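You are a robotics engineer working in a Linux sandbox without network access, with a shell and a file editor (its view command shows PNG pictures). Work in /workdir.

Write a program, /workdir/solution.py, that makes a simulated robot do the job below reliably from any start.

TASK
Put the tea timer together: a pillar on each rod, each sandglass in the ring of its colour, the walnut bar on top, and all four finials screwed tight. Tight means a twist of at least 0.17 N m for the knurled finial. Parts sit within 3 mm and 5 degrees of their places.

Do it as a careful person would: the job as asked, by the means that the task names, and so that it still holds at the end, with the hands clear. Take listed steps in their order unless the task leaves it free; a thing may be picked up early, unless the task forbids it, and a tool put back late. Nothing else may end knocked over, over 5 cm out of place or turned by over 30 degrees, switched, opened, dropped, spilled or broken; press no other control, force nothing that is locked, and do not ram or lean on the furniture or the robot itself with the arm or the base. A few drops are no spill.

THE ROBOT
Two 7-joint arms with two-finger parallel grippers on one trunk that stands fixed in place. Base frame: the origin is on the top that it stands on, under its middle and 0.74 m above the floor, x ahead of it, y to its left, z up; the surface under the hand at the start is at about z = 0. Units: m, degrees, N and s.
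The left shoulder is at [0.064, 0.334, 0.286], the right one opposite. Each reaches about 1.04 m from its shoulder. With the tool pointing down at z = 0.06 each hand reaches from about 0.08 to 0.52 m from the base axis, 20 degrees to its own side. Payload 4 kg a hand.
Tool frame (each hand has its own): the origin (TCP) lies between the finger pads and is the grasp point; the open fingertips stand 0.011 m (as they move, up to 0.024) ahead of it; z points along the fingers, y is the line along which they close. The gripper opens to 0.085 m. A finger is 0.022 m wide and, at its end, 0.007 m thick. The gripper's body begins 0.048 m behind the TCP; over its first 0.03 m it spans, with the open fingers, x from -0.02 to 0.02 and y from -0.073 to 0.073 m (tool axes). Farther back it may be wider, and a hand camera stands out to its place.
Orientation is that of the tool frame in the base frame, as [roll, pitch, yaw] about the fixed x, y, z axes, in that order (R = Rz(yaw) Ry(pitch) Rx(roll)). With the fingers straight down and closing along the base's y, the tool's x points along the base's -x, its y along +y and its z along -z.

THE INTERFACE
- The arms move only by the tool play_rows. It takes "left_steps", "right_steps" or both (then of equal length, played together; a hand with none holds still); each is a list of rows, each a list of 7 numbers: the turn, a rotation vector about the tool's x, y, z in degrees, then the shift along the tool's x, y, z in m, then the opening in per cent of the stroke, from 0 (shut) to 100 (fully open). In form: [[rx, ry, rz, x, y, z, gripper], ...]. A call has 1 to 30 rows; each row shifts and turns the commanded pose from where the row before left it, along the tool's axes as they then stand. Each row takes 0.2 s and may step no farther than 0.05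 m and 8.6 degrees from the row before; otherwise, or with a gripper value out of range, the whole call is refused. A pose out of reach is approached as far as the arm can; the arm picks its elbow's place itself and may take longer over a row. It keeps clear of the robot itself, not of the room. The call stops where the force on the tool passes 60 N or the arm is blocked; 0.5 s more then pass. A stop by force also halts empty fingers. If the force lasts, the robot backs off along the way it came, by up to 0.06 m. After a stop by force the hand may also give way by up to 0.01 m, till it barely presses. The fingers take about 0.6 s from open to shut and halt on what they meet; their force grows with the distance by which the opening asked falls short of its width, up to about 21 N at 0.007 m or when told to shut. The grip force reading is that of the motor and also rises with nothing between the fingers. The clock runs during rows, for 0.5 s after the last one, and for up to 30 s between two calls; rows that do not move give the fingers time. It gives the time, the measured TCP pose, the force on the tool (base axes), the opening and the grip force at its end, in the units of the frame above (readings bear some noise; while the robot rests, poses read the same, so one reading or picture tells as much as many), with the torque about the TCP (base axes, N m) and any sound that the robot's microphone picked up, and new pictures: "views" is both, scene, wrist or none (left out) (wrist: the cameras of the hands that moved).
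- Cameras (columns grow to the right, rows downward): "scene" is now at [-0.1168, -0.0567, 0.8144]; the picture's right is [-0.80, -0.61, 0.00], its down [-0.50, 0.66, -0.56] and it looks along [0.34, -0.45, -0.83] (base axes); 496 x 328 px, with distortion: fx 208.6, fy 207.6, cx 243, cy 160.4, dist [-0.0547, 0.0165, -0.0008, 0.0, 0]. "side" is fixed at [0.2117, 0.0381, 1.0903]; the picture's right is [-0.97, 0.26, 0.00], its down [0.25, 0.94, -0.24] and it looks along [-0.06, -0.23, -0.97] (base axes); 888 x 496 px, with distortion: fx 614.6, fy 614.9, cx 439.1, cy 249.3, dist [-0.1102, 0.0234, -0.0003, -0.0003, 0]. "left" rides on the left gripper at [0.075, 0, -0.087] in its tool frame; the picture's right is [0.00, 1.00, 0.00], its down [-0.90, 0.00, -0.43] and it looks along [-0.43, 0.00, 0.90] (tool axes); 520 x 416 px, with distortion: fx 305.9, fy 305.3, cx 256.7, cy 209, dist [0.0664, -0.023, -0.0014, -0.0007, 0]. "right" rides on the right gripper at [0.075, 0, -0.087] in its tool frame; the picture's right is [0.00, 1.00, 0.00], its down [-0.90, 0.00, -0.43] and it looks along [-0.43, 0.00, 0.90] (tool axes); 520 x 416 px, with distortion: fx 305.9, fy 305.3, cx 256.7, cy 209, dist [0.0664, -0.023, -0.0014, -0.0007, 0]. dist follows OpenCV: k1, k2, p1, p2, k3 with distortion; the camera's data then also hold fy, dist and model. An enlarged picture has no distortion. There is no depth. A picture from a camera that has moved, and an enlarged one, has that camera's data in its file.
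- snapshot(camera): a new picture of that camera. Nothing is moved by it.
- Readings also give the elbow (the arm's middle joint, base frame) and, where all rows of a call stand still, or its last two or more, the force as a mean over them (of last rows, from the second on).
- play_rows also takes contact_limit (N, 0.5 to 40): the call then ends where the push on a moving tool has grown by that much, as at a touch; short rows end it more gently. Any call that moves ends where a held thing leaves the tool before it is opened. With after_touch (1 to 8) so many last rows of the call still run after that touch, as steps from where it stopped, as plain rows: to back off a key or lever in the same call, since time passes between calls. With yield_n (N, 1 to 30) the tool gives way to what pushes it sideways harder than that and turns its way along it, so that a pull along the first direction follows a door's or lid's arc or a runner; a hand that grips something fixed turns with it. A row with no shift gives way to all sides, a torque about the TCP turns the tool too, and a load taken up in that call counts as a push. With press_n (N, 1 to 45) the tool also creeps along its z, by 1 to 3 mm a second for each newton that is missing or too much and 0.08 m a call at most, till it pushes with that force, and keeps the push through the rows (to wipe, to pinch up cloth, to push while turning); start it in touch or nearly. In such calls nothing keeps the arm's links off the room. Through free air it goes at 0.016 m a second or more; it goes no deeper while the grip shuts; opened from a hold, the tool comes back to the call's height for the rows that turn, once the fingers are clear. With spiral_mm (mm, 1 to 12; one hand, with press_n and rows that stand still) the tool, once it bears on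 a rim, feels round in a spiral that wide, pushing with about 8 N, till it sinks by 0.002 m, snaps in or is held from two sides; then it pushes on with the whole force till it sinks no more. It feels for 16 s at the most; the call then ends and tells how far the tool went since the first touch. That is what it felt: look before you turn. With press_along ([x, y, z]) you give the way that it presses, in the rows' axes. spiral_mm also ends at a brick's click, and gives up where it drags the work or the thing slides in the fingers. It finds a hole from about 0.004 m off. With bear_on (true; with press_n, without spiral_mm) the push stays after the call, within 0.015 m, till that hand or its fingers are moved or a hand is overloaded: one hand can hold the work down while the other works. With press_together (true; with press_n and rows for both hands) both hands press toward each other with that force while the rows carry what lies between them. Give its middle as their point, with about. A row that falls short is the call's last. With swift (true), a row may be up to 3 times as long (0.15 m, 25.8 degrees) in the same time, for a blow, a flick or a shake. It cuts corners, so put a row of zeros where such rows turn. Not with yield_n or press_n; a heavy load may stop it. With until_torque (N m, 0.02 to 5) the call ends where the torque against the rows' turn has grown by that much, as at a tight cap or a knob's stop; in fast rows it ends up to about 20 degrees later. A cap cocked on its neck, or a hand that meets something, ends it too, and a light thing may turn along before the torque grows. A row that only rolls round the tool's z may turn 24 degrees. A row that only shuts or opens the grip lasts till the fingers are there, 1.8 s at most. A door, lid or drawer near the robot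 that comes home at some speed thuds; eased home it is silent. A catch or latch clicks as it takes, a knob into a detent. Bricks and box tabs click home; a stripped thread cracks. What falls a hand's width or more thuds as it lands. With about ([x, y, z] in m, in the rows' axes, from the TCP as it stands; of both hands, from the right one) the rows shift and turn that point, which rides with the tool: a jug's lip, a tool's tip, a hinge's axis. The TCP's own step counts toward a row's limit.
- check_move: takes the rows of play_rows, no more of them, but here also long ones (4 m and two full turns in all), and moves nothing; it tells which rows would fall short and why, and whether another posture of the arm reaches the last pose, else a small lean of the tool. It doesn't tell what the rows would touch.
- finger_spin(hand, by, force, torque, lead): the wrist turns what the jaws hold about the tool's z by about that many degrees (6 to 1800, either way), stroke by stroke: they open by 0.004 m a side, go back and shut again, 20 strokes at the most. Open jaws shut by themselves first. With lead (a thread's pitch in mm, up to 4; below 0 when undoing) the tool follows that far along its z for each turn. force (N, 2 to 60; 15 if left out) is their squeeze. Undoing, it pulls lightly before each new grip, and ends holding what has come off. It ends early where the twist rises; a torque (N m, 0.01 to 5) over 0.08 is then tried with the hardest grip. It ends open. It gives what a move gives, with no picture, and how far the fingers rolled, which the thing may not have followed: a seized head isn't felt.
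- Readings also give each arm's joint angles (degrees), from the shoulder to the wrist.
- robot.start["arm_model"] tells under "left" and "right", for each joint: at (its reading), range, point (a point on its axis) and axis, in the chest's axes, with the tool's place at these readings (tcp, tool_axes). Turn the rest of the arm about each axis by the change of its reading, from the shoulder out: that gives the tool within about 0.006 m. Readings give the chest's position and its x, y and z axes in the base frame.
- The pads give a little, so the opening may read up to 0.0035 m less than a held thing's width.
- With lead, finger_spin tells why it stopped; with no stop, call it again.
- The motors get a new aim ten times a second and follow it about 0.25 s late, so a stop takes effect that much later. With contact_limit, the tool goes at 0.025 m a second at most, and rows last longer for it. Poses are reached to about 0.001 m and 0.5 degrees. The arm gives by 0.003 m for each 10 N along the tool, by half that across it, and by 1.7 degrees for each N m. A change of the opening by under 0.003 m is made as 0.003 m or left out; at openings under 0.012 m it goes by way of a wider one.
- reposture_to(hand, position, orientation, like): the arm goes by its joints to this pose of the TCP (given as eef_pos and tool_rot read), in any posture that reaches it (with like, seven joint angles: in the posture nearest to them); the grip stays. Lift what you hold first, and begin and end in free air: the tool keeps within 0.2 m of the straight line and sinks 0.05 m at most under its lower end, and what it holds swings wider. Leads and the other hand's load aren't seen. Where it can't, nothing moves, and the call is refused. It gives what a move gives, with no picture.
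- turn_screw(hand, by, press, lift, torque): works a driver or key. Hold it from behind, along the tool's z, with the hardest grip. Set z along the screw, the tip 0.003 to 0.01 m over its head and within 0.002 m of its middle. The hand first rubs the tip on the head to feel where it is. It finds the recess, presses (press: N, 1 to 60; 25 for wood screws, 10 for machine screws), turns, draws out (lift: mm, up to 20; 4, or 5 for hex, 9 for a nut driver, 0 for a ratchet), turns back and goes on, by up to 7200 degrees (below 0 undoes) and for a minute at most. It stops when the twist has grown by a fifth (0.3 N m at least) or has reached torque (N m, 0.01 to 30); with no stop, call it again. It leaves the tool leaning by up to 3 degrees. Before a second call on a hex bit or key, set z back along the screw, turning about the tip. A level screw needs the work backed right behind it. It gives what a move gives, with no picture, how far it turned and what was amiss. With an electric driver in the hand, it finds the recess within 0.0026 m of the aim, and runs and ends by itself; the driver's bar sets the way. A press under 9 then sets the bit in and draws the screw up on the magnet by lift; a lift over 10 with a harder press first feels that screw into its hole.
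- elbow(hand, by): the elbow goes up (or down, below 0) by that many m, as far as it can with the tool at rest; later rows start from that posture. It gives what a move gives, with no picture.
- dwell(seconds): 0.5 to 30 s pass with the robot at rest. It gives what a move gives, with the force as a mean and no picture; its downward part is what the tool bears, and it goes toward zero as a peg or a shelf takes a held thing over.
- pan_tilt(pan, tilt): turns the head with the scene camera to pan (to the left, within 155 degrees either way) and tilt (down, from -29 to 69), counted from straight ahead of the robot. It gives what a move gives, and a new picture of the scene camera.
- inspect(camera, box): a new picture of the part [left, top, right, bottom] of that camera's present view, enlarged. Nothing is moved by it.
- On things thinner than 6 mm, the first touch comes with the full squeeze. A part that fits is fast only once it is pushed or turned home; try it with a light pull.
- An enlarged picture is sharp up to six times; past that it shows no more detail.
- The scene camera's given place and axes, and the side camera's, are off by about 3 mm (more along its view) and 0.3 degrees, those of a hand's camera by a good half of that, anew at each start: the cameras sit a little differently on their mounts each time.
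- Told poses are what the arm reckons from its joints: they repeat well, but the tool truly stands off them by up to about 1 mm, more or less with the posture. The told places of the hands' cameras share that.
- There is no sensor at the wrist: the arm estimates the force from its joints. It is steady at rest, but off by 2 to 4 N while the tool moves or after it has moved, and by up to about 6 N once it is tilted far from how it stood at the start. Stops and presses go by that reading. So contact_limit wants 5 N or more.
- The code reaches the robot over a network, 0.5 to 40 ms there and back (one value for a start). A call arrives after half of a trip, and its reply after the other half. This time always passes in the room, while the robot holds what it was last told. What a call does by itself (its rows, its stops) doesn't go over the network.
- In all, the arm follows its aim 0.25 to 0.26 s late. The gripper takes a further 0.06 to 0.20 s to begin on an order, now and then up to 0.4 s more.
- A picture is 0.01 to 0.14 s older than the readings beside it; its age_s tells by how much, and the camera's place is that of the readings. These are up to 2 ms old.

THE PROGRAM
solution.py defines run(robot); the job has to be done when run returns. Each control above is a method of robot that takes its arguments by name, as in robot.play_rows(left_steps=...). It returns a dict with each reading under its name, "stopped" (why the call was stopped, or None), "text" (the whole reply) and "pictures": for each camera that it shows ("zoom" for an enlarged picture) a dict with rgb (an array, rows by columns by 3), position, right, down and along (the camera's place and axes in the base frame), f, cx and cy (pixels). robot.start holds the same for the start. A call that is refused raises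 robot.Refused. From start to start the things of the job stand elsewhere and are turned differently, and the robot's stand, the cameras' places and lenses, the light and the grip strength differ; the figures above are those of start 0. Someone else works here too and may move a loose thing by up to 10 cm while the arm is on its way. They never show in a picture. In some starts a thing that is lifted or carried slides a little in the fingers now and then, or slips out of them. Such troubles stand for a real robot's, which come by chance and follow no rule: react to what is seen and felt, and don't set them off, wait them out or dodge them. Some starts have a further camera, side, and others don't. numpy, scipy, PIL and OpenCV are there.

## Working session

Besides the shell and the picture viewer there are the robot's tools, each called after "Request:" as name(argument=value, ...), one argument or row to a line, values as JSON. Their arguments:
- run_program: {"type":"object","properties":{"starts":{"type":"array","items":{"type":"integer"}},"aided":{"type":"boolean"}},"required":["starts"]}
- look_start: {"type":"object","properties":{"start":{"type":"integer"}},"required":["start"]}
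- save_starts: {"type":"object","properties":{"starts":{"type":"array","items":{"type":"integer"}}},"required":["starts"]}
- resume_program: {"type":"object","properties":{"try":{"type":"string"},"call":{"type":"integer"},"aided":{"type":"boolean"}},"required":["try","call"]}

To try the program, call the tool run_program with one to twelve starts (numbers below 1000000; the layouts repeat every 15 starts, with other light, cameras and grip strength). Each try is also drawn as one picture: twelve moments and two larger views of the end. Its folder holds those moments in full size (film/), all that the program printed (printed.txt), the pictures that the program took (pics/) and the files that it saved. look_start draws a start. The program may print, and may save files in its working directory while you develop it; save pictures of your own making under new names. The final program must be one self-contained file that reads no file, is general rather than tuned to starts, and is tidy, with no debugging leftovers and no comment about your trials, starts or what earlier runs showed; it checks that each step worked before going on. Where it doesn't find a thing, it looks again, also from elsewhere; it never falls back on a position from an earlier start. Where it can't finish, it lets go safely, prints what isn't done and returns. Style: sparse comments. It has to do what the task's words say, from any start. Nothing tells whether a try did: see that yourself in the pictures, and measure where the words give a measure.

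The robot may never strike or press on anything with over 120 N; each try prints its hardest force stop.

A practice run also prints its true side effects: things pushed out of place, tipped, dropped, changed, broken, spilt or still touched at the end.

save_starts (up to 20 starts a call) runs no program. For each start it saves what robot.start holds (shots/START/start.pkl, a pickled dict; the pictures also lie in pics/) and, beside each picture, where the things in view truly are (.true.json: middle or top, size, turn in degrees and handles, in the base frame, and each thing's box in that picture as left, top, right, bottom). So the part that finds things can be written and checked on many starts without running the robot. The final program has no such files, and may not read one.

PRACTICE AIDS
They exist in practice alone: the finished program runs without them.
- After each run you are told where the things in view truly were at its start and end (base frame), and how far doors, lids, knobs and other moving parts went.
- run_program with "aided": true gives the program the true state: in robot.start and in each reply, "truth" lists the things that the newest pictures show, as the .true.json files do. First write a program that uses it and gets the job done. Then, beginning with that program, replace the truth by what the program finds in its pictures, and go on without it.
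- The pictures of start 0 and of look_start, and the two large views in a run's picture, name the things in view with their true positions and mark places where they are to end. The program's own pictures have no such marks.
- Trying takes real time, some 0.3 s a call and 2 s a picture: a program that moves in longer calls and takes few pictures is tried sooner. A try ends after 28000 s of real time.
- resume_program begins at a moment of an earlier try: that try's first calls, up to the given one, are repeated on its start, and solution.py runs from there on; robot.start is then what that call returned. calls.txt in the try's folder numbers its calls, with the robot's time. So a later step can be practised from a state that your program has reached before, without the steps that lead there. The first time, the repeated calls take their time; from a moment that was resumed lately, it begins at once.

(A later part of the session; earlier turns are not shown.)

```bash
cd /workdir && cat src/g_job.py
```

```text
# ---------------------------------------------------------------- the job

@dataclass(eq=False)
class Slot:
    """A part's place on the base, and how far above it the part first meets its rod or ring."""
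    kind: str
    colour: str
    seat: tuple
    mouth: float
    thing: Thing | None = None
    done: bool = False


def tool_for(kind, pose, grasp, near):
    """Of the tool poses that go with a thing's pose and a grasp, the nearest to the given one."""
    tools = Space.spins(kind, pose) @ inverse(grasp)
    return tools[np.abs(tools - near).sum((1, 2)).argmin()]


def strayed(pose, other, by):
    return np.linalg.norm(pose[:3, 3] - other[:3, 3]) > by or np.abs(pose - other)[:3, :3].max() > 15 * by


class Job:
    def __init__(self, robot):
        self.space = Space([Arm(name, robot.start) for name in ("left", "right")], robot.start)
        self.drive = Driver(robot, self.space)
        self.eyes = Eyes(self.drive)
        self.base = None
        self.slots = [Slot("pillar", "", (x, 0, SLAB[2]), ROD_TIP - SLAB[2]) for x in RODS]
        self.slots += [Slot("glass", hue, (x, 0, SLAB[2] - SEAT_DEPTH), SEAT_DEPTH) for hue, x in RINGS.items()]
        self.slots += [Slot("bar", "", (0, 0, BAR_SEAT), ROD_TIP - BAR_SEAT)]
        self.slots += [Slot("finial", "", (x, 0, THREAD_START), ROD_TIP - THREAD_START) for x in RODS]

    def assemble(self):
        self.eyes.search()
        if not self.eyes.known("base"):
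            raise Trouble("the base was not found")
        self.base = self.eyes.known("base")[0]
        for arm in self.space.arms:
            with suppress(Blocked):
                self.eyes.calibrate(arm, self.base)
        setbacks = 0
        for _ in range(70):
            pending = [slot for slot in self.slots if not slot.done]
            if not pending:
                return
            try:
                self.advance([slot for slot in pending if slot.kind == pending[0].kind])
            except Trouble as trouble:
                setbacks += 1
                if setbacks > 12:
                    raise
                self.recover(trouble)

    def advance(self, slots):
        """Does the next step toward filling these slots."""
        for slot in slots:
            if slot.thing:
                return self.screw(slot)
        thing, plan, slot, spot = self.choose(slots)
        if self.take(thing, plan):
            self.put(plan.arm, slot, spot)
            self.space.refused.clear()

    def goal(self, slot):
        return self.base.pose @ frame(slot.seat)

    def choose(self, slots):
        """The part to move next and the way to do it, with its slot or else a spot to take it from again."""
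        loose = [thing for thing in self.eyes.known(slots[0].kind) if thing.support is not self.base]
        if len(loose) < len(slots):
            self.eyes.search()
            loose = [thing for thing in self.eyes.known(slots[0].kind) if thing.support is not self.base]
        if not loose:
            raise Trouble(f"no {Thing(slots[0].kind, None, slots[0].colour).name} was found")
        plans = {}
        for thing in loose:
            fitting = [slot for slot in slots if slot.colour == thing.colour]
            ways = self.space.transfers(thing, [self.goal(slot) for slot in fitting])
            plans.update({(thing, slot): way for slot, way in zip(fitting, ways)})
        costs = np.array([[getattr(plans.get((thing, slot), Transfer), "cost", 50) for slot in slots] for thing in loose])
        pairs = [(loose[i], slots[j]) for i, j in zip(*linear_sum_assignment(costs))]
        options = [(plans[pair].cost, pair[0], plans[pair], pair[1], None) for pair in pairs if plans.get(pair)]
        limit = min([option[0] for option in options], default=np.inf) - 2
        for thing, slot in plans if limit > 2 else []:
            if (thing, slot) in pairs or thing.colour:
                options += self.relays(thing, self.goal(slot), limit)
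        if not options:
            raise Trouble(f"no way was found to bring a {loose[0].name} to its place")
        return min(options, key=lambda option: option[0])[1:]

    def relays(self, thing, goal, limit):
        """The ways to bring a thing to the goal in two grips, by way of a bare spot."""
        spots = self.eyes.ground.clearings(self.space, thing, (thing.at + goal[:3, 3]) / 2, 40)[::2]
        options = []
        for spot, first in zip(spots, self.space.transfers(thing, spots, limit)):
            second = first and self.space.transfers(replace(thing, pose=spot), [goal], limit - first.cost)[0]
            if second:
                limit = first.cost + second.cost
                options.append((limit + 2, thing, first, None, spot))
        return options

    def approach(self, arm, stop):
        """Goes to the top of a stop's way; a way that the arm cannot take is not planned again."""
        try:
            self.drive.travel(arm, stop.poses)
            if not self.drive.can_follow(arm, stop.poses[1:]):
                raise Blocked(f"the {arm.name} arm cannot go down there")
        except Blocked:
            self.space.refused.append((arm, stop.poses[0]))
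            raise

    def take(self, thing, plan):
        """Picks the thing up; tells whether it was where the plan had it."""
        drive, eyes, arm, poses = self.drive, self.eyes, plan.arm, plan.pick.poses
        drive.grip(arm, open_gap(thing.kind))
        self.approach(arm, plan.pick)
        view = eyes.snapshot(arm.name)
        eyes.review(view)
        if not eyes.track(view, thing):
            self.doubt(thing, view)
            return False
        tool = tool_for(thing.kind, thing.pose, plan.grasp, poses[-1])
        if strayed(tool, poses[-1], 0.004):
            return False
        drive.glide(arm, shifted(poses[1:-1], tool[:3, 3] - poses[-1, :3, 3]))
        is_there = eyes.track(eyes.snapshot(arm.name), thing)
        closer = tool_for(thing.kind, thing.pose, plan.grasp, tool)
        if not is_there or strayed(closer, tool, 0.003):
            drive.follow(arm, poses[-2::-1])
            return False
        for _ in range(2):
            if drive.follow(arm, [closer], 0.005, touch=8):
                break
        if np.linalg.norm(drive.miss(arm, closer)) > 0.003:
            self.space.refused.append((arm, poses[0]))
            raise Trouble(f"something was in the way to the {thing.name}")
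        drive.settle(arm, closer, 0.0006)
        drive.grip(arm, 0)
        if abs(drive.gap(arm) + 0.001 - WIDTH[thing.kind]) > 0.004:
            raise Trouble(f"the fingers did not close on the {thing.name}")
        grasp = inverse(drive.tool(arm)) @ closer @ plan.grasp
        grasp[1, 3], thing.support = 0.0, None
        drive.held[arm] = thing, grasp
        if not drive.follow(arm, shifted(poses[-2::-1], closer[:3, 3] - poses[-1, :3, 3])):
            raise Trouble(f"the {thing.name} would not come up")
        if not eyes.gauge(arm, eyes.snapshot(arm.name)):
            raise Trouble(f"the {thing.name} does not sit in the fingers as it should")
        return True

    def doubt(self, thing, view):
        """Looks for a thing from elsewhere; one that is not there is struck off and searched for."""
        other = self.eyes.look_at(thing.middle, [view.eye])
        if not (other and self.eyes.track(other, thing)):
            self.eyes.forget(thing)
            self.eyes.mirages = self.eyes.mirages[-2:] + [thing]
            self.eyes.search(thing.at)

    def sight_base(self, arm):
        """Measures the base from the hand, stepping aside if the load hides it."""
        drive, eyes, here = self.drive, self.eyes, self.drive.aim[arm]
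        if drive.held[arm][0].kind != "bar" and eyes.track(eyes.snapshot(arm.name), self.base):
            return
        asides = shifted(here, np.outer([-0.09, 0.09], here[:3, 1]))
        costs = self.space.pose_cost(arm, asides[:, None], drive.gap(arm), self.space.solids([drive.held[arm][0]]))
        for aside in asides[np.argsort(costs)[:np.isfinite(costs).sum()]]:
            drive.travel(arm, np.array([aside, here]))
            is_seen = eyes.track(eyes.snapshot(arm.name), self.base)
            drive.follow(arm, [here])
            if is_seen:
                return
        raise Trouble("the base is not where it was")

    def put(self, arm, slot, spot=None):
        """Sets the held thing into its slot, or else down on the spot."""
        drive, thing = self.drive, self.drive.held[arm][0]

        def goal():
            return self.goal(slot) if slot else spot

        def end(near):
            return tool_for(thing.kind, goal(), drive.held[arm][1], near)

        for _ in range(4):
            for stop in self.space.places(arm, thing, drive.held[arm][1], goal())[:1]:
                with suppress(Blocked):
                    self.approach(arm, stop)
                    if slot:
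                        self.sight_base(arm)
                    self.eyes.gauge(arm, self.eyes.snapshot(arm.name))
                    if not strayed(end(stop.poses[-1]), stop.poses[-1], 0.006):
                        self.insert(arm, lambda: end(stop.poses[-1]), slot.mouth if slot else 0.0)
                        drive.release(arm, open_gap(thing.kind))
                        thing.pose = goal()
                        if slot:
                            slot.thing, thing.support = thing, self.base
                        drive.follow(arm, shifted(stop.poses[-2::-1], -drive.miss(arm, stop.poses[-1]) * [1, 1, 0]))
                        return self.confirm(arm, slot, thing)
        raise Trouble(f"the {thing.name} could not be brought over its place")

    def insert(self, arm, end, mouth):
        """Lowers the held thing until it rests with the tool at end(), measuring anew before each attempt."""
        drive, eyes, thing = self.drive, self.eyes, self.drive.held[arm][0]
        for attempt in range(4):
            over = shifted(end(), (mouth + 0.005) * UP)
            drive.glide(arm, [over])
            view = eyes.snapshot(arm.name)
            eyes.gauge(arm, view)
            if mouth and thing.kind != "bar":
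                eyes.track(view, self.base)
            if strayed(shifted(end(), (mouth + 0.005) * UP), over, 0.006):
                continue
            seat = end()
            drive.glide(arm, [shifted(seat, (mouth + 0.003) * UP)])
            trim = drive.settle(arm, shifted(seat, (mouth + 0.003) * UP)) * [1, 1, 0]
            if self.lower(arm, shifted(seat, trim)):
                return
            if attempt and mouth:
                drive.feel_in(arm)
                if self.lower(arm, shifted(seat, -drive.miss(arm, seat) * [1, 1, 0])):
                    return
        raise Trouble(f"the {thing.name} would not go into its place")

    def lower(self, arm, seat):
        """Goes down by touch; tells whether the touch came at the seat."""
        left = np.inf
        for _ in range(3):
            self.drive.follow(arm, [shifted(seat, -0.005 * UP)], 0.003, touch=6)
            before, left = left, -self.drive.miss(arm, seat)[2]
            if left < 0.0022 or before - left < 0.001:
                break
        return left < 0.0022

    def confirm(self, arm, slot, thing):
        """Checks in pictures that a part which was let go of is in its place."""
        eyes, view = self.eyes, self.eyes.snapshot(arm.name)
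        if not slot:
            return eyes.track(view, thing) or self.doubt(thing, view)
        tried = []
        while view and len(tried) < 3:
            eyes.track(view, self.base)
            found = fit(view, thing, self.space.solids([thing]), (0.001, 0.001, 0.002, 0.02, 0.02, 0), 0.003)
            if convincing(found, 0.25) and not strayed(found.pose, thing.pose, 0.003):
                slot.done = slot.kind != "finial"
                return
            tried.append(view.eye)
            view = len(tried) < 3 and eyes.look_at(thing.middle, tried)
        slot.thing = None
        eyes.forget(thing)
        raise Trouble(f"the {thing.name} is not in its place")

    def screw(self, slot):
        """Runs a finial down its rod, one stroke of the wrist at a time, and tightens it."""
        drive, finial = self.drive, slot.thing
        arm, stop, stroke = min(((arm, *self.space.wrenches(arm, finial)) for arm in self.space.arms),
                                key=lambda option: option[1].cost + np.linalg.norm(drive.miss(option[0], option[1].poses[0])))
        if not np.isfinite(stop.cost):
            raise Trouble("no hand can turn the finial")
        drive.grip(arm, open_gap("finial"))
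        planned = finial.at
        self.approach(arm, stop)
        if not self.eyes.track(self.eyes.snapshot(arm.name), self.base):
            raise Trouble("the base is not where it was")
        if np.linalg.norm(finial.at - planned) > 0.004:
            return
        drive.glide(arm, [shifted(stop.poses[-1], finial.at - planned)])
        for torque in TORQUES:
            for _ in range(int(2 * np.pi * 9 / stroke)):
                drive.roll_back(arm, shifted(stop.poses[-1], finial.at - planned))
                turned, is_tight = drive.twist(arm, stroke, torque)
                sunk = min(turned / (2 * np.pi) * PITCH, finial.at[2] - FINIAL_SEAT)
                finial.pose = shifted(finial.pose, -sunk * UP)
                if is_tight:
                    break
            else:
                raise Trouble("a finial does not get tight")
        drive.grip(arm, open_gap("finial"))
        drive.follow(arm, [shifted(drive.aim[arm], 0.05 * UP)])
        slot.done = True

    def let_go(self):
        """Sets down whatever is held and takes the hands up out of the things."""
        drive = self.drive
        for arm in self.space.arms:
            if arm not in drive.held and drive.gap(arm) < 0.05:
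                drive.grip(arm, drive.gap(arm) + 0.012 * (drive.opening[arm] == 0))
            drive.rise(arm)
        for arm, (thing, _) in list(drive.held.items()):
            for spot in self.eyes.ground.clearings(self.space, thing, thing.at, 12):
                if arm in drive.held:
                    with suppress(Trouble):
                        self.put(arm, None, spot)

    def recover(self, trouble):
        self.let_go()
        if isinstance(trouble, Dropped):
            self.eyes.forget(trouble.thing)
            self.eyes.search(trouble.thing.at * [1, 1, 0])
        elif not isinstance(trouble, Blocked):
            self.eyes.search()

    def undone(self):
        return [Thing(slot.kind, None, slot.colour).name for slot in self.slots if not slot.done]


def run(robot):
    job = Job(robot)
    try:
        job.assemble()
    except Trouble as trouble:
        print("Stopped:", trouble)
    finally:
        with suppress(Trouble):
            job.let_go()
    print("Not done: " + ", ".join(job.undone()) if job.undone() else "The tea timer is put together.")
```

```bash
cd /workdir && cat src/e_sight.py
```

```text
# ---------------------------------------------------------------- pictures

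# The least and greatest hue in degrees, and the saturations at which a colour begins and is full.
HUES = {"red": (-35, 18, 0.12, 0.3), "walnut": (16, 50, 0.12, 0.28), "wood": (46, 88, 0.09, 0.2),
        "brass": (48, 86, 0.36, 0.56), "yellow": (72, 108, 0.16, 0.4), "green": (114, 180, 0.1, 0.28)}
GREY = 128.0


def tint(colours, hue):
    """How surely balanced colours have a hue, from 0 to 1."""
    red, green, blue = np.moveaxis(np.log(np.maximum(colours, 0) + 4), -1, 0)
    saturation = np.hypot(red - green, green - blue)
    if hue in HUES:
        low, high, pale, full = HUES[hue]
        angle = np.degrees(np.arctan2(green - blue, red - green))
        return ramp(angle, low - 5, low + 5) * ramp(angle, high + 5, high - 5) * ramp(saturation, pale, full)
    return ramp(np.abs(green - np.log(GREY) + 0.33), 0.72, 0.62) * ramp(saturation, 0.2, 0.13)


def balance(rgb):
    """The gains that make the picture's commonest pale colour, the table's, a plain grey."""
    colours = cv2.blur(np.float32(rgb), (5, 5))[::4, ::4].reshape(-1, 3)
    colours = colours[(colours.min(1) > 45) & (colours.max(1) < 235)]
    chroma = -np.diff(np.log(colours), axis=1)
    bins = np.arange(-0.3, 0.5, 0.01)
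    counts = np.histogram2d(*chroma.T, [bins, bins], weights=np.exp(-(chroma ** 2).sum(1) / 0.05))[0]
    peak = np.unravel_index(ndimage.gaussian_filter(counts, 1.5).argmax(), counts.shape)
    return GREY / np.median(colours[np.abs(chroma - bins[list(peak)]).max(1) < 0.04], axis=0)


def camera_pose(picture):
    return frame(picture["position"], np.stack([picture[key] for key in ("right", "down", "along")], 1))


def sample(image, pixels):
    pixels = np.float32(pixels)
    flat = pixels.reshape(-1, 2)
    flat = np.resize(flat, (len(flat) // 1000 + 1, 1000, 2))
    values = cv2.remap(image, flat, None, cv2.INTER_LINEAR, borderMode=cv2.BORDER_REPLICATE)
    return values.reshape((-1,) + image.shape[2:])[:pixels[..., 0].size].reshape(pixels.shape[:-1] + image.shape[2:])


def crossed(solid, eye, points, margin):
    """Whether the lines of sight to the points pass through a solid."""
    into, half = solid
    start, half = apply(into, eye), half + margin
    way = apply(into, points) - start
    flat = slice(-1 if len(half) == 2 else -3, None)
    with np.errstate(all="ignore"):
        a, b = [(side * half[flat] - start[flat]) / way[:, flat] for side in (-1, 1)]
        near, far = np.minimum(a, b).max(1), np.maximum(a, b).min(1)
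        if len(half) == 2:
            square, toward = (way[:, :2] ** 2).sum(1), -way[:, :2] @ start[:2]
            root = np.sqrt(toward ** 2 - square * (start[:2] @ start[:2] - half[0] ** 2))
            near, far = np.maximum(near, (toward - root) / square), np.minimum(far, (toward + root) / square)
    return (near < far) & (far > 0) & (near < 1 - 0.003 / np.linalg.norm(way, axis=1))


def hand_solids(tool, gap):
    """What the gripper hides from its own camera."""
    tip = fingertips(gap)
    parts = [((0.023, 0.008, 0.04), 0.004, tip - 0.04), ((0.026, 0.012, 0.04), 0.012, tip - 0.058),
             ((0.036, 0.030, 0.04), 0.014, tip - 0.082)]
    solids = [box(tool @ frame((0, side * (gap / 2 + out), 0)), size, foot)
              for size, out, foot in parts for side in (-1, 1)]
    return solids + [box(tool, (0.04, 0.146, 0.03), -0.078)]


class View:
    """A picture with its camera, and the parts of the robot that stand in its way."""

    def __init__(self, picture, balls, solids, gain=1.0, correction=np.eye(4)):
        self.rgb = np.float32(picture["rgb"] * gain)
        self.told = camera_pose(picture)
        self.pose = self.told @ correction
        self.focal = np.array([picture["f"], picture.get("fy", picture["f"])])
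        self.centre = np.array([picture["cx"], picture["cy"]])
        self.size = np.array(self.rgb.shape[1::-1])
        self.lens = picture.get("dist", np.zeros(5))
        self.balls, self.solids, self.tints = balls, solids, {}

    @property
    def eye(self):
        return self.pose[:3, 3]

    def project(self, points):
        local = (points - self.eye) @ self.pose[:3, :3]
        x, y = np.moveaxis(local[..., :2] / np.maximum(local[..., 2:], 1e-3), -1, 0)
        k1, k2, p1, p2, k3 = self.lens
        square = np.minimum(x * x + y * y, 3.0)
        scale = 1 + square * (k1 + square * (k2 + square * k3)) + 2 * (p1 * y + p2 * x)
        return np.stack([x * scale + p2 * square, y * scale + p1 * square], -1) * self.focal + self.centre

    def frames(self, points, border=3):
        pixels = self.project(points)
        ahead = (points - self.eye) @ self.pose[:3, 2] > 0.02
        return ahead & (pixels > border).all(-1) & (pixels < self.size - 1 - border).all(-1)

    def sees(self, points, solids=(), own=()):
        seen = self.frames(points)
        points = points[seen]
        reach = np.linalg.norm(points - self.eye, axis=1, keepdims=True)
        balls = self.balls[:, :3] - self.eye
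        along = np.float32((points - self.eye) / reach) @ np.float32(balls.T)
        passing = (along ** 2 > (balls ** 2).sum(1) - self.balls[:, 3] ** 2) & (along > 0) & (along < reach)
        hidden = passing.any(1)
        for group, margin in ((self.solids, 0.0005), (solids, 0.001), (own, -0.0005)):
            for solid in group:
                hidden |= crossed(solid, self.eye, points, margin)
        seen[seen] = ~hidden
        return seen

    def tinted(self, hue):
        if hue not in self.tints:
            self.tints[hue] = np.float32(tint(cv2.GaussianBlur(self.rgb, (0, 0), 0.7), hue))
        return self.tints[hue]


# ---------------------------------------------------------------- fitting edges

def edge_rows(hue, points, tangent, face, other, outward=None):
    """Points on an edge with its direction, the two faces that meet there, and the way out of its colour."""
    columns = np.broadcast_arrays(points, tangent, face, other, face + other if outward is None else outward)
    return hue, np.stack(columns, -2).reshape(-1, 5, 3)


def circle_edges(hue, at, radius, face=UP, side=1):
    out, along = spokes(int(12 + 1500 * radius))
    return [edge_rows(hue, at + radius * out, along, face, face, side * out)]


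def cylinder_edges(hue, radius, low, high, x=0.0):
    out, along = spokes(int(12 + 2000 * radius))
    rims = [edge_rows(hue, (x, 0, z) + radius * out, along, out, face) for z, face in ((low, -UP), (high, UP))]
    out = spokes(60)[0][:, None]
    heights = np.linspace(low, high, 4 + int((high - low) / 0.005))[1:-1, None] * UP
    facets = [out @ turn(2, side * np.pi / 60) for side in (-1, 1)]
    return rims + [edge_rows(hue, (x, 0, 0) + radius * out + heights, UP, *facets)]


def box_edges(hue, size):
    half, axes, rows = np.array(size) / 2, np.eye(3), []
    for i, j, k in ((0, 1, 2), (1, 2, 0), (2, 0, 1)):
        steps = np.linspace(-half[i], half[i], 3 + int(size[i] / 0.005))[1:-1, None] * axes[i] + half[2] * UP
        rows += [edge_rows(hue, steps + (a + b) * half, axes[i], a, b)
                 for a in (axes[j], -axes[j]) for b in (axes[k], -axes[k])]
    return rows


@cache
def edges_of(kind, colour):
    height, radius = HEIGHT.get(kind), WIDTH.get(kind, 0) / 2
    if kind == "pillar":
        rows = cylinder_edges("brass", radius, 0, height)
        rows += circle_edges("hole", height * UP, BORE) + circle_edges("hole", 0 * UP, BORE, -UP)
    elif kind == "glass":
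        rows = cylinder_edges(colour, radius, 0, CAP) + cylinder_edges(colour, radius, height - CAP, height)
    elif kind == "finial":
        rows = cylinder_edges("brass", radius, 0, DRUM) + circle_edges("any", height * UP, 0.003)
    elif kind == "bar":
        rows = box_edges("walnut", BAR)
        rows += [row for x in RODS for row in circle_edges("hole", (x, 0, height), BAR_HOLE)]
    elif kind == "holder":
        rows = box_edges("wood", HOLDER)
        rows += [row for x in SOCKETS for row in circle_edges("any", (x, 0, HOLDER[2]), 0.0095)]
    else:
        rows = box_edges("any", SLAB) + [row for x in RODS for row in cylinder_edges("any", 0.003, SLAB[2], 0.132, x)]
        for hue, x in RINGS.items():
            rows += circle_edges(hue, (x, 0, SLAB[2]), RING_RADIUS)
            rows += circle_edges(hue, (x, 0, SLAB[2]), RING_BORE, side=-1)
    return np.concatenate([[hue] * len(part) for hue, part in rows]), np.concatenate([part for _, part in rows])


class Match:
    """The edges of a thing that a view should show, and the likely edges of the picture near them."""

    def __init__(self, view, thing, solids, reach):
        hues, rows = edges_of(thing.kind, thing.colour)
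        toward = apply(inverse(thing.pose), view.eye) - rows[:, 0]
        facing = (rows[:, 2:4] * toward[:, None]).sum(-1) > 0
        marking = (rows[:, 2] == rows[:, 3]).all(-1)
        crease = facing.all(1) & ~marking
        shown = facing.any(1) & (~crease | (np.abs(rows[:, 2] * rows[:, 3]).sum(-1) < 0.5))
        points = apply(thing.pose, rows[:, 0])
        shown[shown] = ~np.any([crossed(own, view.eye, points[shown], -0.0005) for own in solids_of(thing)], 0)
        self.view, self.whole = view, max((shown & ~crease).sum(), 1)
        shown[shown] = view.sees(points[shown], solids)
        hues, rows, points, self.crease = hues[shown], rows[shown], points[shown], crease[shown]
        self.hues, self.points, self.pixels = hues, rows[:, 0], view.project(points)
        along, out = [view.project(points + 1e-4 * rows[:, k] @ thing.pose[:3, :3].T) - self.pixels for k in (1, 4)]
        self.normals = unit(along[:, ::-1] * [1, -1])
        self.normals *= np.where((self.normals * out).sum(1, keepdims=True) < 0, -1, 1)
        self.scale = view.focal[0] / max(np.linalg.norm(thing.middle - view.eye), 0.08)
        self.reach = max(reach * self.scale, 2.5)
        self.offsets, self.merits = self.edges()

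    def edges(self):
        steps = np.arange(-np.ceil(self.reach) - 4, np.ceil(self.reach) + 4.1, 0.5)
        line = self.pixels[:, None] + steps[:, None] * self.normals[:, None]
        beside = self.normals[:, None, ::-1] * [1, -1]
        colours = np.mean([sample(self.view.rgb, line + k * beside) for k in (-1, 0, 1)], 0)
        slope = ndimage.gaussian_filter1d(colours, 1.4, axis=1, order=1) * 2
        strength = np.linalg.norm(slope, axis=-1) / np.sqrt(ndimage.uniform_filter1d(colours.mean(-1), 9, axis=1) + 10)
        inner, outer = np.roll(colours, 4, axis=1), np.roll(colours, -4, axis=1)
        fits = np.ones(strength.shape)
        for hue in set(self.hues) - {"any"}:
            k = self.hues == hue
            if hue == "hole":
                fits[k] = slope[k].sum(-1) > 0
            else:
                fits[k] = 0.25 + 0.75 * tint(inner[k], hue) * (1 - 0.6 * tint(outer[k], hue) * ~self.crease[k, None])
        before, after = np.roll(strength, 1, axis=1), np.roll(strength, -1, axis=1)
        peak = (strength > before) & (strength >= after) & (np.abs(steps) <= self.reach)
        merits = peak * fits * ramp(strength, 0.15, 0.9)
        offsets = steps + 0.25 * (before - after) / np.minimum(before + after - 2 * strength, -1e-6)
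        best = np.argsort(-merits, axis=1)[:, :5]
        return np.take_along_axis(offsets, best, 1), np.take_along_axis(merits, best, 1)

    def moved(self, pose):
        """How far the thing's edges go along their normals if it takes another pose."""
        return ((self.view.project(apply(pose, self.points)) - self.pixels) * self.normals).sum(1)

    def pull(self, moved, blur):
        """The offset that each edge is drawn to, and how firmly."""
        weights = self.merits * np.exp(-0.5 * ((self.offsets - moved[:, None]) / blur) ** 2)
        total = weights.sum(1)
        return (weights * self.offsets).sum(1) / (total + 1e-9), total / (total + 0.3)

    def support(self):
        """The merit of the picture's edge at each outline point."""
        blur = max(0.9, 0.0005 * self.scale)
        return (self.merits * np.exp(-0.5 * (self.offsets / blur) ** 2)).max(1, initial=0)[~self.crease]


def adjust(views, placed, solids, spread, reach):
    """The step, of about the given spread, for which placed(view, step) lies on each view's edges."""
    step, spread = np.zeros(len(spread)), np.array(spread) + 1e-7
    for share in (1.0, 0.4, 0.1):
        matches = [Match(view, placed(view, step), solids, share * reach) for view in views]
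        slopes = [np.stack([match.moved(placed(match.view, step + 1e-4 * axis).pose) / 1e-4
                            for axis in np.eye(len(step))], 1) for match in matches]
        change = np.zeros(len(step))
        for sharpness in (0.7, 0.55, 0.4, 0.3, 0.22, 0.22):
            system, drive = np.diag(spread ** -2.0), -step / spread ** 2
            for match, slope in zip(matches, slopes):
                blur = max(sharpness * match.reach, 0.7)
                offsets, weights = match.pull(slope @ change, blur)
                weights = weights / (blur + 0.3) ** 2
                system, drive = system + slope.T * weights @ slope, drive + slope.T @ (weights * offsets)
            change = np.linalg.solve(system, drive)
        step = step + change
    return step


def rated(view, thing, solids):
    """The thing with the share of its outline that is in sight, and how well the picture bears that out."""
    support = (match := Match(view, thing, solids, 0)).support()
    return replace(thing, seen=len(support) / match.whole, score=support.sum() / (len(support) + 5))


def fit(view, thing, solids, spread, reach, pivot=None):
    """The thing laid on the picture's edges; it may shift and turn by about spread in the pivot's axes."""
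    pivot = frame(thing.middle) if pivot is None else pivot

    def placed(_, step):
        return replace(thing, pose=pivot @ nudge(step) @ inverse(pivot) @ thing.pose)

    return rated(view, placed(view, adjust([view], placed, solids, spread, reach)), solids)


# ---------------------------------------------------------------- finding things

def grid(low, high, step):
    x, y = np.meshgrid(np.arange(low[0], high[0], step), np.arange(low[1], high[1], step), indexing="ij")
    return np.stack([x, y, 0 * x], -1)


def stencils(thing, step):
    """For level cuts through a thing at the origin: the height, and what lies in and around it."""
    if thing.kind == "ring":
        out = np.linalg.norm(grid([-10 * step] * 2, [10.5 * step] * 2, step), axis=-1)
        off = np.abs(out - (RING_RADIUS + RING_BORE) / 2)
        yield SLAB[2], off < 0.0025, (off > 0.006) & (off < 0.011)
        return
    for solid in solids_of(thing)[:2 if thing.kind == "glass" else 1]:
        pose, half = inverse(solid[0]), solid[1]
        reach = step * np.ceil((np.linalg.norm(pose[:2, 3]) + np.linalg.norm(half) + 0.014) / step)
        distance = solid_distance(solid, grid([-reach] * 2, [reach + step / 2] * 2, step) + pose[2, 3] * UP)
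        rise = half[-1] - 0.004 if thing.upright else 0.0
        for height in pose[2, 3] + np.arange(rise, min(0.03 - rise, rise - 0.001), -0.022):
            yield round(height, 3), distance < -0.001, (distance > 0.007) & (distance < 0.014)


def spot(view, thing, near, within, solids, most):
    """The places, and headings, at which the view's colours best fit a thing that rests like this one."""
    is_long = thing.kind in ("holder", "bar")
    step = 0.005 if is_long else 0.003
    headings = np.radians(np.arange(0, 180, 7.5 if is_long else 180 if thing.upright else 15))
    colour = view.tinted({"bar": "walnut", "holder": "wood"}.get(thing.kind, thing.colour or "brass"))
    floor = grid(near - within, near + within, step)
    framed = np.argwhere(view.frames(floor + thing.middle))
    if not len(framed):
        return []
    floor = floor[tuple(slice(max(low - 8, 0), high + 9) for low, high in zip(framed.min(0), framed.max(0)))]
    cuts, scores = {}, []
    for angle in headings:
        total = weight = 0.0
        for height, *masks in stencils(replace(thing, pose=frame(rot=turn(2, angle)) @ thing.pose), step):
            if height not in cuts:
                seen = np.float32(view.sees(floor + height * UP, solids))
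                cuts[height] = np.dstack([seen * sample(colour, view.project(floor + height * UP)), seen])
            inside, around = [cv2.filter2D(cuts[height], -1, mask / mask.sum(), borderType=cv2.BORDER_CONSTANT)
                              for mask in masks]
            share = np.minimum(inside[..., 1], 2 * around[..., 1])
            contrast = inside[..., 0] / (inside[..., 1] + 0.02) - around[..., 0] / (around[..., 1] + 0.02)
            total, weight = total + share * contrast, weight + 0.8 * share + 0.2
        scores.append(total / weight)
    best, score = np.argmax(scores, 0), np.max(scores, 0)
    peaks = np.argwhere((score > 0.16) & (score == ndimage.maximum_filter(score, 9)))
    peaks = sorted(map(tuple, peaks), key=lambda peak: -score[peak])[:most]
    return [replace(thing, pose=frame(floor[peak], turn(2, headings[best[peak]])) @ thing.pose, score=score[peak])
            for peak in peaks]


def spot_base(view, near, within, solids):
    """Poses of the base that pairs of coloured rings point to."""
    rings = [ring for hue in RINGS for ring in spot(view, Thing("ring", frame(), hue), near, within, solids, 4)]
    seeds = []
    for a, b in combinations(rings, 2):
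        span, way = RINGS[b.colour] - RINGS[a.colour], b.at - a.at
        if span and abs(np.linalg.norm(way) - span) < 0.008:
            pose = frame(a.at, turn(2, np.arctan2(way[1], way[0]))) @ frame((-RINGS[a.colour], 0, 0))
            seeds.append(Thing("base", pose, score=(a.score + b.score) / 2))
    return seeds
```

```bash
cd /workdir && cat src/f_eyes.py tail.py
```

```text
# ---------------------------------------------------------------- keeping track of things

WANTED = {("base", ""): 1, ("holder", ""): 1, ("bar", ""): 1, **{("glass", hue): 1 for hue in RINGS},
          ("pillar", ""): 4, ("finial", ""): 4}
PASS_MARK = {"base": 0.6, "holder": 0.52, "bar": 0.58, "glass": 0.4, "finial": 0.45, "pillar": 0.3}
CLOSE = 0.5
CELL = 0.01
CELLS = grid((-0.5, -0.9), (1.0, 0.9), CELL)


def postures(kind):
    """The ways in which a loose thing can rest at the origin, in groups from the likeliest on."""
    if kind not in ("pillar", "glass", "finial"):
        return {"bar": [[frame(BAR_REST * UP), frame()]], "holder": [[frame()]]}.get(kind, [])
    lying = frame((-HEIGHT[kind] / 2, 0, WIDTH[kind] / 2), turn(1, np.pi / 2))
    return [[frame()], [lying] + [frame(rot=turn(2, np.pi)) @ lying] * (kind == "finial")]


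def refit(view, thing, solids, reach):
    """A resting thing fitted anew, free to move as it could on what it rests on."""
    is_long = thing.kind in ("base", "holder", "bar") or not thing.upright
    tilt = 0.02 * (thing.kind == "pillar" and thing.support is not None)
    return fit(view, thing, solids, (reach, reach, 0, tilt, tilt, 10 * reach * is_long), reach)


def convincing(thing, share):
    return thing.seen > share and thing.score > PASS_MARK[thing.kind] + 0.1 * (not thing.upright)


def disc(radius):
    return np.linalg.norm(grid([-radius] * 2, [radius + CELL / 2] * 2, CELL), axis=-1) < radius + 0.003


class Ground:
    """What a run of views shows of the table: where it is bare, and what else stands on it."""

    def __init__(self):
        self.views = []
        self.seen, self.bare, self.studied = np.zeros((3,) + CELLS.shape[:2], bool)

    def add(self, view, solids):
        seen = view.sees(CELLS, solids)
        self.views.append(view)
        self.seen |= seen
        self.bare |= seen & (sample(view.tinted("table"), view.project(CELLS)) > 0.5)
        self.studied |= ndimage.binary_erosion(seen & (np.linalg.norm(CELLS - view.eye, axis=-1) < CLOSE), disc(0.02))

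    def table(self):
        """The cells within the outline of the large bare stretches."""
        labels = ndimage.label(ndimage.binary_opening(self.bare, disc(0.02)))[0]
        sizes = np.bincount(labels.ravel(), labels.ravel() > 0)
        cells = np.argwhere(sizes[labels] > max(0.08 * sizes.max(), 1))
        inside = np.zeros(labels.shape, np.uint8)
        if len(cells):
            cv2.fillConvexPoly(inside, cv2.convexHull(np.int32(cells[:, ::-1])), 1)
        return inside > 0

    @staticmethod
    def room(space):
        """Each cell's distance from the known things and the robot's feet."""
        feet = [cylinder(frame(arm.shoulder * [1, 1, 0]), 0.05, 0.1) for arm in space.arms] + TRUNK_SOLIDS
        return np.min([solid_distance(solid, CELLS + 0.015 * UP) for solid in space.solids() + feet], 0)

    def clutter(self, space):
        """Points in whatever stands on the table besides the known things."""
        taken = self.seen & ~self.bare & ndimage.binary_erosion(self.table(), disc(0.02)) & (self.room(space) > 0.025)
        feet = CELLS[ndimage.binary_opening(taken, np.ones((2, 2)))]
        points = feet[:, None] + np.arange(0.01, 0.24, 0.015)[:, None] * UP
        clear = np.any([view.sees(points) & (sample(view.tinted("table"), view.project(points)) > 0.5)
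                        for view in self.views], 0)
        return points[np.cumsum(clear, 1) == 0]

    def clearings(self, space, thing, near, count):
        """Bare spots with room for the thing, the nearest first."""
        radius = 0.12 if thing.kind == "bar" else 0.04
        free = ndimage.binary_erosion(self.bare & self.table(), disc(radius)) & (self.room(space) > radius + 0.015)
        spots = CELLS[::4, ::4][free[::4, ::4]]
        spots = spots[np.argsort(np.linalg.norm(spots - near, axis=1))[:count]]
        rests = [shifted(rest.pose, BAR_REST * UP) for rest in space.things if (rest.kind, thing.kind) == ("rest", "bar")]
        return rests + list(frame(spots, turn(2, heading(thing.pose))))

    def riddle(self, space, near):
        """The spot most likely to hold a missing thing; it then counts as studied."""
        open_cells = ndimage.binary_dilation(self.table(), disc(0.06), mask=~self.seen)
        open_cells &= ~self.studied & (self.room(space) > 0.005)
        promise = ndimage.gaussian_filter(open_cells * np.where(self.bare, 0.05, 1.0), 1.2) * open_cells
        promise = np.minimum(promise, 0.4) * np.exp(-np.linalg.norm(CELLS - near, axis=-1) / 0.15)
        spot = CELLS[np.unravel_index(promise.argmax(), promise.shape)]
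        self.studied |= np.linalg.norm(CELLS - spot, axis=-1) < 0.04
        return spot


class Eyes:
    """Takes pictures, and keeps the list of things true to them."""

    def __init__(self, drive):
        self.drive, self.space = drive, drive.space
        pictures = drive.reading["pictures"]
        self.gains = {camera: [balance(picture["rgb"])] for camera, picture in pictures.items()}
        self.corrections = {camera: np.eye(4) for camera in pictures}
        self.mounts = {arm: inverse(drive.tool(arm)) @ camera_pose(pictures[arm.name]) for arm in self.space.arms}
        self.ground, self.mirages, self.unsure = Ground(), [], set()

    def view(self, camera, picture):
        drive, balls, solids = self.drive, [MAST[:-1] if camera == "scene" else MAST], list(TRUNK_SOLIDS)
        for arm in self.space.arms:
            if arm.name == camera:
                balls += [arm.column, drive.balls(arm)[:10]]
                solids += hand_solids(drive.tool(arm), drive.gap(arm))
            else:
                balls += [arm.column, drive.balls(arm)]
        return View(picture, np.concatenate(balls), solids, np.median(self.gains[camera], 0), self.corrections[camera])

    def snapshot(self, camera):
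        picture = self.drive.call("snapshot", camera=camera)["pictures"][camera]
        self.gains[camera].append(balance(picture["rgb"]))
        return self.view(camera, picture)

    def panorama(self, zoom=2.8):
        """The head camera's view, pieced together from enlarged parts."""
        whole = self.drive.call("snapshot", camera="scene")["pictures"]["scene"]
        size = np.array(whole["rgb"].shape[1::-1])
        focal, centre = zoom * whole["f"], zoom * np.array([whole["cx"], whole["cy"]])
        rgb = np.zeros((*np.int32(zoom * size[::-1]), 3), np.uint8)
        for share in np.ndindex(3, 3):
            corner = np.array(share) / 2 * (size - size / zoom)
            part = self.drive.call("inspect", camera="scene", box=np.int32([*corner, *corner + size / zoom]).tolist())
            part = part["pictures"]["zoom"]
            scale = focal / part["f"]
            onto = np.c_[scale * np.eye(2), centre - scale * np.array([part["cx"], part["cy"]])]
            cv2.warpAffine(part["rgb"], onto, rgb.shape[1::-1], rgb, borderMode=cv2.BORDER_TRANSPARENT)
        return self.view("scene", {**part, "rgb": rgb, "f": focal, "cx": centre[0], "cy": centre[1]})

    def look_at(self, point, eyes=()):
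        """A view of the point by a free hand's camera, from a place away from the given ones."""
        drive = self.drive
        options = [(stop.cost + np.linalg.norm(drive.miss(arm, stop.poses[0])), arm, stop.poses)
                   for arm in self.space.arms if arm not in drive.held
                   for stop in self.space.lookouts(arm, point, self.mounts[arm])
                   if all(np.linalg.norm((stop.poses[0] @ self.mounts[arm])[:3, 3] - eye) > 0.15 for eye in eyes)]
        for _, arm, poses in sorted(options, key=lambda option: option[0])[:4]:
            with suppress(Blocked):
                drive.travel(arm, poses)
                return self.snapshot(arm.name)
        return None

    def known(self, kind, colour=None):
        return [thing for thing in self.space.things if thing.kind == kind and colour in (None, thing.colour)]

    def missing(self):
        return [key for key, count in WANTED.items() if len(self.known(*key)) < count]

    def move(self, thing, pose):
        for rider in self.space.things:
            if rider.support is thing:
                rider.pose = pose @ inverse(thing.pose) @ rider.pose
        thing.pose = pose

    def forget(self, thing):
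        self.space.things = [other for other in self.space.things if other is not thing]

    def finds(self, view, kind, colour, near, within, besides=None):
        """Things of a kind that the view shows apart from the known ones: the usual posture and the clearest first."""
        others = [thing for thing in self.space.things if besides is None or besides not in (thing, thing.support)]
        solids = [solid for thing in others for solid in solids_of(thing)]
        rivals = [thing for thing in others if thing.kind not in ("holder", "rest")]
        rivals += [thing for thing in self.mirages if thing.kind == kind]
        for seeds in self.seeds(view, kind, colour, near, within, solids):
            fits = [refit(view, seed, solids, 0.008 if kind in ("base", "holder", "bar") else 0.005) for seed in seeds]
            for thing in sorted(fits, key=lambda thing: -thing.score):
                is_new = all(np.hypot(*(thing.middle - other.middle)[:2]) > 0.018 for other in rivals)
                if is_new and convincing(thing, 0.5) and (thing.support or stands_free(view, thing, solids)):
                    rivals.append(thing)
                    yield thing

    def seeds(self, view, kind, colour, near, within, solids):
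        """Lists of rough poses worth fitting."""
        if kind == "base":
            yield spot_base(view, near, within, solids)
        for holder in self.known("holder") if kind == "pillar" else []:
            pillars = [Thing(kind, holder.pose @ frame((x, 0, SOCKET_FLOOR)), support=holder) for x in SOCKETS]
            yield [pillar for pillar in pillars if np.abs(pillar.at - near).max() < within]
        for poses in postures(kind):
            yield [seed for pose in poses for seed in spot(view, Thing(kind, pose, colour), near, within, solids, 6)]

    def track(self, view, thing):
        """Brings a thing's place up to date; tells whether the view shows it."""
        is_close = np.linalg.norm(thing.middle - view.eye) < CLOSE
        near, far = [refit(view, thing, self.space.solids([thing]), reach) for reach in (0.003, 0.009)]
        found = far if far.score > near.score + 0.03 else near
        if not convincing(found, 0.1 if thing.kind == "base" else 0.25):
            found = next(self.finds(view, thing.kind, thing.colour, thing.at, 0.13, thing), None)
        if found and (is_close or np.linalg.norm(found.middle - thing.middle) > 0.02):
            self.move(thing, found.pose)
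            thing.support = found.support
        return found is not None

    def review(self, view):
        """Tracks the loose things that the view shows from close by, or that are not yet sure."""
        held = [thing for thing, _ in self.drive.held.values()]
        for thing in list(self.space.things):
            is_loose = thing.kind != "rest" and thing not in held and getattr(thing.support, "kind", "") != "base"
            if is_loose and (thing in self.unsure or np.linalg.norm(thing.middle - view.eye) < CLOSE):
                if rated(view, thing, self.space.solids([thing])).seen > 0.6 and self.track(view, thing):
                    self.unsure.discard(thing)

    def take_in(self, view):
        """Tracks the known things, adds missing ones and maps the ground."""
        self.review(view)
        for (kind, colour), count in WANTED.items():
            lacking = count - len(self.known(kind, colour))
            for thing in islice(self.finds(view, kind, colour, CELLS.mean((0, 1)), 0.8), lacking):
                self.space.things.append(thing)
                if kind == "bar" and thing.at[2] > BAR_REST / 2 and not self.known("rest"):
                    self.space.things.append(Thing("rest", shifted(thing.pose, -thing.at[2] * UP)))
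        self.ground.add(view, self.space.solids())
        self.space.widen(self.space.things)
        self.space.clutter = KDTree(self.ground.clutter(self.space))

    def search(self, near=None):
        """Looks with every camera, then from elsewhere for as long as something is missing."""
        self.ground, self.unsure = Ground(), set(self.space.things)
        if "side" in self.gains:
            self.take_in(self.snapshot("side"))
        self.take_in(self.panorama())
        for arm in self.space.arms:
            self.take_in(self.snapshot(arm.name))
        for pan in (-60, 0, 60):
            if not self.known("base"):
                self.drive.call("pan_tilt", pan=pan, tilt=60)
                self.take_in(self.panorama())
        if near is None:
            near = np.mean([thing.at for thing in self.space.things] or [CELLS.mean((0, 1))], 0)
        for _ in range(14):
            view = self.look_at(self.ground.riddle(self.space, near)) if self.missing() else None
            if view:
                self.take_in(view)

    def calibrate(self, arm, base):
        """Finds how a hand's camera truly sits, from views of the base with the wrist rolled three ways."""
        points = np.concatenate([grid((-0.06, -0.06), (0.07, 0.07), 0.03).reshape(-1, 3) + z * UP for z in (0.21, 0.25)])
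        poses = self.space.rolls(arm, base.at + points, np.radians(np.linspace(-100, 100, 9)))
        costs = self.space.pose_cost(arm, poses, STROKE, self.space.solids()) + 12 * np.linalg.norm(points - 0.2 * UP, axis=1)
        if not np.isfinite(costs.min()):
            return
        poses, views = poses[costs.argmin()], []
        self.drive.travel(arm, poses)
        for leg in (poses[:1], poses[1:5], poses[5:]):
            self.drive.follow(arm, leg)
            views.append(self.snapshot(arm.name))
            self.take_in(views[-1])

        def placed(view, step):
            return replace(base, pose=view.pose @ inverse(nudge(step[6:])) @ inverse(view.pose) @ base.pose @ nudge(step))

        spread = [0.005, 0.005, 0, 0, 0, 0.02] + [0.002] * 3 + [0.004] * 3
        step = adjust(views, placed, self.space.solids([base]), spread, 0.007)
        self.corrections[arm.name] = self.corrections[arm.name] @ nudge(step[6:])
        self.move(base, base.pose @ nudge(step))

    def gauge(self, arm, view):
        """Measures how the held thing sits in the fingers; tells whether the view shows it there."""
        (thing, grasp), tool = self.drive.held[arm], self.drive.tool(arm)
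        solids, is_bar = self.space.solids([thing]), thing.kind == "bar"
        steady = fit(view, thing, solids, (0.001, 0.0003, 0.0005, 0.004, 0.01, 0.005 * is_bar), 0.003, tool)
        seeds = [replace(thing, pose=shifted(tool @ frame(rot=turn(1, tilt)) @ grasp, -drop * UP))
                 for tilt in (0, -0.12, 0.12) for drop in (0, 0.007)]
        slid = [fit(view, seed, solids, (0.004, 0.0003, 0.005, 0.004, 0.1, 0.005 * is_bar), 0.006, tool) for seed in seeds]
        found = max([replace(steady, score=steady.score + 0.04)] + slid, key=lambda thing: thing.score)
        if convincing(found, 0.2):
            self.drive.held[arm], thing.pose = (thing, inverse(tool) @ found.pose), found.pose
        return convincing(found, 0.2)


def stands_free(view, thing, solids):
    """Whether the thing is clear of the solids, with mostly bare table around it."""
    if thing.kind in WIDTH and Space.thing_gap(moved_balls(thing.pose, load_balls(thing.kind)), solids) < -0.004:
        return False
    reach = np.linalg.norm(solids_of(thing)[0][1][:2]) + 0.02 + 0.04 * (not thing.upright)
    points = thing.middle * [1, 1, 0] + reach * spokes(36)[0]
    points = points[view.sees(points, solids + solids_of(thing))]
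    return (sample(view.tinted("table"), view.project(points)) > 0.5).sum() > 0.55 * len(points)


# ================================================================ DEV TAIL
import pickle, time, traceback, functools
np.set_printoptions(precision=4, suppress=True, linewidth=200)
LOG = open('log.txt', 'w'); SHOTS = []; DEV = dict(n=0, depth=0, tag='', truth=None, job=None, events=[])
def log(*a): print('  ' * DEV['depth'] + ' '.join(str(x) for x in a), file=LOG, flush=True)
def event(*a): DEV['events'].append(f"{DEV['n']}:" + ' '.join(str(x) for x in a)); log('EVENT', *a)
def brief(x):
    if isinstance(x, Thing): return f"<{x.name} {x.at.round(4)} tilt {np.degrees(np.arccos(np.clip(x.pose[2,2],-1,1))):.1f} yaw {np.degrees(heading(x.pose)):.1f} sc {x.score:.2f}/{x.seen:.2f}>"
    if isinstance(x, Arm): return x.name
    if isinstance(x, Transfer): return f"plan({x.arm.name},cost {x.cost:.1f},lean {np.degrees(np.arccos(-x.pick.poses[-1][2,2].clip(-1,1))):.0f})"
    if isinstance(x, Stop): return f"stop({x.poses[-1][:3,3].round(3)},cost {x.cost:.1f})"
    if isinstance(x, Slot): return f"slot({x.kind},{x.seat[0]})"
    if isinstance(x, View): return f"view{getattr(x,'no','')}"
    if isinstance(x, np.ndarray): return str(x[..., :3, 3].reshape(-1, 3)[-1].round(4)) if x.shape[-2:] == (4, 4) else str(x.round(4)) if x.size < 8 else '[..]'
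    if isinstance(x, (list, tuple)): return '(' + ', '.join(map(brief, x[:6])) + ')'
    if isinstance(x, float): return f'{x:.4f}'
    return '' if callable(x) else str(x)
def traced(owner, name, opening=True, show=lambda r: True):
    f = owner[name] if isinstance(owner, dict) else getattr(owner, name)
    def g(*a, **k):
        args = ', '.join(brief(x) for x in a[0 if isinstance(owner, dict) else 1:]); t0 = time.process_time()
        if opening: log(f'> {name}({args})')
        DEV['depth'] += 1; old = DEV['tag']; DEV['tag'] = name
        try: r = f(*a, **k)
        except Trouble as e:
            DEV['depth'] -= 1; log(f'< {name} raised {e!r}')
            if not getattr(e, 'told', 0): e.told = 1; event(type(e).__name__, str(e)[:110])
            raise
        finally: DEV['tag'] = old
        DEV['depth'] -= 1; dt = time.process_time() - t0
        if (r is not None or not opening) and show(r): log(f"< {name}{'' if opening else '('+args+')'} = {brief(r)}" + (f' [{dt:.1f}s]' if dt > 1 else ''))
        return r
    if isinstance(owner, dict): owner[name] = g
    else: setattr(owner, name, g)
_call = Driver.call
def call(s, control, **a):
    try: r = _call(s, control, **a)
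    except Blocked as e: log('REFUSED', control, a if control != 'play_rows' else '', e); raise
    DEV['n'] += 1
    h = 'left' if ('left_steps' in a or a.get('hand') == 'left') else 'right'
    ex = [l for l in r['text'].split('\n') if not l.startswith(('time_s', 'left_', 'right_', 'chest', 'head', 'left joints', 'right joints'))]
    if 'left_eef_pos' in r:
        log(DEV['n'], control, h[0], r['time_s'], r[h + '_eef_pos'], r[h + '_tool_rot'], 'F', r[h + '_ft_force'], 'T', r[h + '_torque'][2], 'gap', r[h + '_finger_gap'], {k: round(float(v), 2) for k, v in a.items() if k in ('contact_limit', 'by', 'torque', 'spiral_mm')} or '', ex or '', r[h + '_joint angles'] if control in ('reposture_to', 'finger_spin') else '')
        if 'spiral_mm' in a: event('spiral')
    elif control == 'check_move' and 'short' in r['text']: log(DEV['n'], control, ex)
    if r.get('truth') is not None: DEV['truth'] = r['truth']
    return r
Driver.call = call
_view = Eyes.view
def view(s, camera, picture):
    v = _view(s, camera, picture); v.no = len(SHOTS); d = s.drive
    ok, jpg = cv2.imencode('.png', np.ascontiguousarray(picture['rgb'][..., ::-1]))
    SHOTS.append(dict(n=DEV['n'], tag=DEV['tag'], camera=camera, png=jpg, pic={k: x for k, x in picture.items() if k != 'rgb'}, balls=v.balls, solids=v.solids, gain=np.median(s.gains[camera], 0), correction=s.corrections[camera].copy(), truth=DEV['truth'],
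        things=[(t.kind, t.pose.copy(), t.colour) for t in s.space.things], held={a.name: (t.kind, t.colour, g) for a, (t, g) in d.held.items()}, tools={a.name: d.tool(a) for a in s.space.arms}))
    log(f"view{v.no} call {DEV['n']} {camera}"); return v
Eyes.view = view
_track = Eyes.track
def track(s, v, t):
    before = t.pose; f = refit(v, t, s.space.solids([t]), 0.004); r = _track(s, v, t); d = t.at - before[:3, 3]
    log(f"track {t.name} {r} sc {f.score:.2f}/{f.seen:.2f} at {t.at.round(4)} d {(d*1e3).round(1)} tilt {np.degrees(np.arccos(t.pose[2,2].clip(-1,1))):.1f}" + (f" yaw {np.degrees(heading(t.pose)):.2f}" if t.kind in ('base', 'bar', 'holder') else ''))
    if np.linalg.norm(d) > 0.015: event('moved', t.name, before[:3, 3].round(3), d.round(3))
    return r
Eyes.track = track
_gauge = Eyes.gauge
def gauge(s, arm, v):
    t, g0 = s.drive.held[arm]; r = _gauge(s, arm, v); g = s.drive.held[arm][1]; f = rated(v, t, s.space.solids([t]))
    d = (g - g0)[:3, 3] * 1e3; rot = np.degrees(Rotation.from_matrix(g[:3, :3] @ g0[:3, :3].T).as_rotvec())
    log(f"gauge {t.name} {r} sc {f.score:.2f}/{f.seen:.2f} foot {(g[:3,3]*1e3).round(1)} d {d.round(1)} rot {rot.round(1)}")
    if np.linalg.norm(d) > 2.5 or np.abs(rot).max() > 3 or not r: event('gauge', t.name, r, d.round(1), rot.round(0))
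    return r
Eyes.gauge = gauge
_cal = Eyes.calibrate
def calibrate(s, arm, base):
    _cal(s, arm, base); c = s.corrections[arm.name]; log('correction', arm.name, (c[:3, 3] * 1e3).round(2), np.degrees(Rotation.from_matrix(c[:3, :3]).as_rotvec()).round(2), brief(base))
Eyes.calibrate = calibrate
_take_in = Eyes.take_in
def take_in(s, v):
    old = list(s.space.things); t0 = time.process_time(); _take_in(s, v)
    for t in s.space.things:
        if t not in old: log('NEW', brief(t))
    log('missing', s.missing(), 'clutter', s.space.clutter.n, f'[{time.process_time()-t0:.1f}s]')
Eyes.take_in = take_in
_lower = Job.lower
def lower(s, arm, seat):
    r = _lower(s, arm, seat); log('lowered', r, (s.drive.miss(arm, seat) * -1e3).round(1))
    if not r: event('jam', s.drive.held[arm][0].name, round(-s.drive.miss(arm, seat)[2] * 1e3, 1))
    return r
Job.lower = lower
for n in ('choose', 'take', 'put', 'insert', 'confirm', 'screw', 'doubt', 'sight_base', 'recover', 'let_go', 'approach'): traced(Job, n)
for n in ('search', 'look_at', 'calibrate'): traced(Eyes, n)
for n in ('park',): traced(Driver, n)
traced(Driver, 'way_to', False, lambda r: r is None or len(r) > 2)
_recover, _choose = Job.recover, Job.choose
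def recover(s, t):
    DEV['rec'] = DEV.get('rec', 0) + 1
    if DEV['rec'] > MAX_REC or s.drive.reading['time_s'] > 3000: raise Trouble('DEV GUARD ' + str(t))
    _recover(s, t)
def choose(s, slots):
    DEV['ch'] = DEV.get('ch', 0) + 1
    if DEV['ch'] > 26: DEV['rec'] = 99; raise Trouble('too many choices')
    return _choose(s, slots)
Job.recover, Job.choose, MAX_REC = recover, choose, 3
_run = run
def run(robot):
    if NO_SIDE: robot.start['pictures'].pop('side', None)
    try: _run(robot)
    except Exception: log(traceback.format_exc()); print(traceback.format_exc()[-700:])
    finally:
        pickle.dump(SHOTS, open('shots.pkl', 'wb')); print('calls', DEV['n'], 'cpu', round(time.process_time())); print('; '.join(DEV['events'])[:700])
NO_SIDE = False
```

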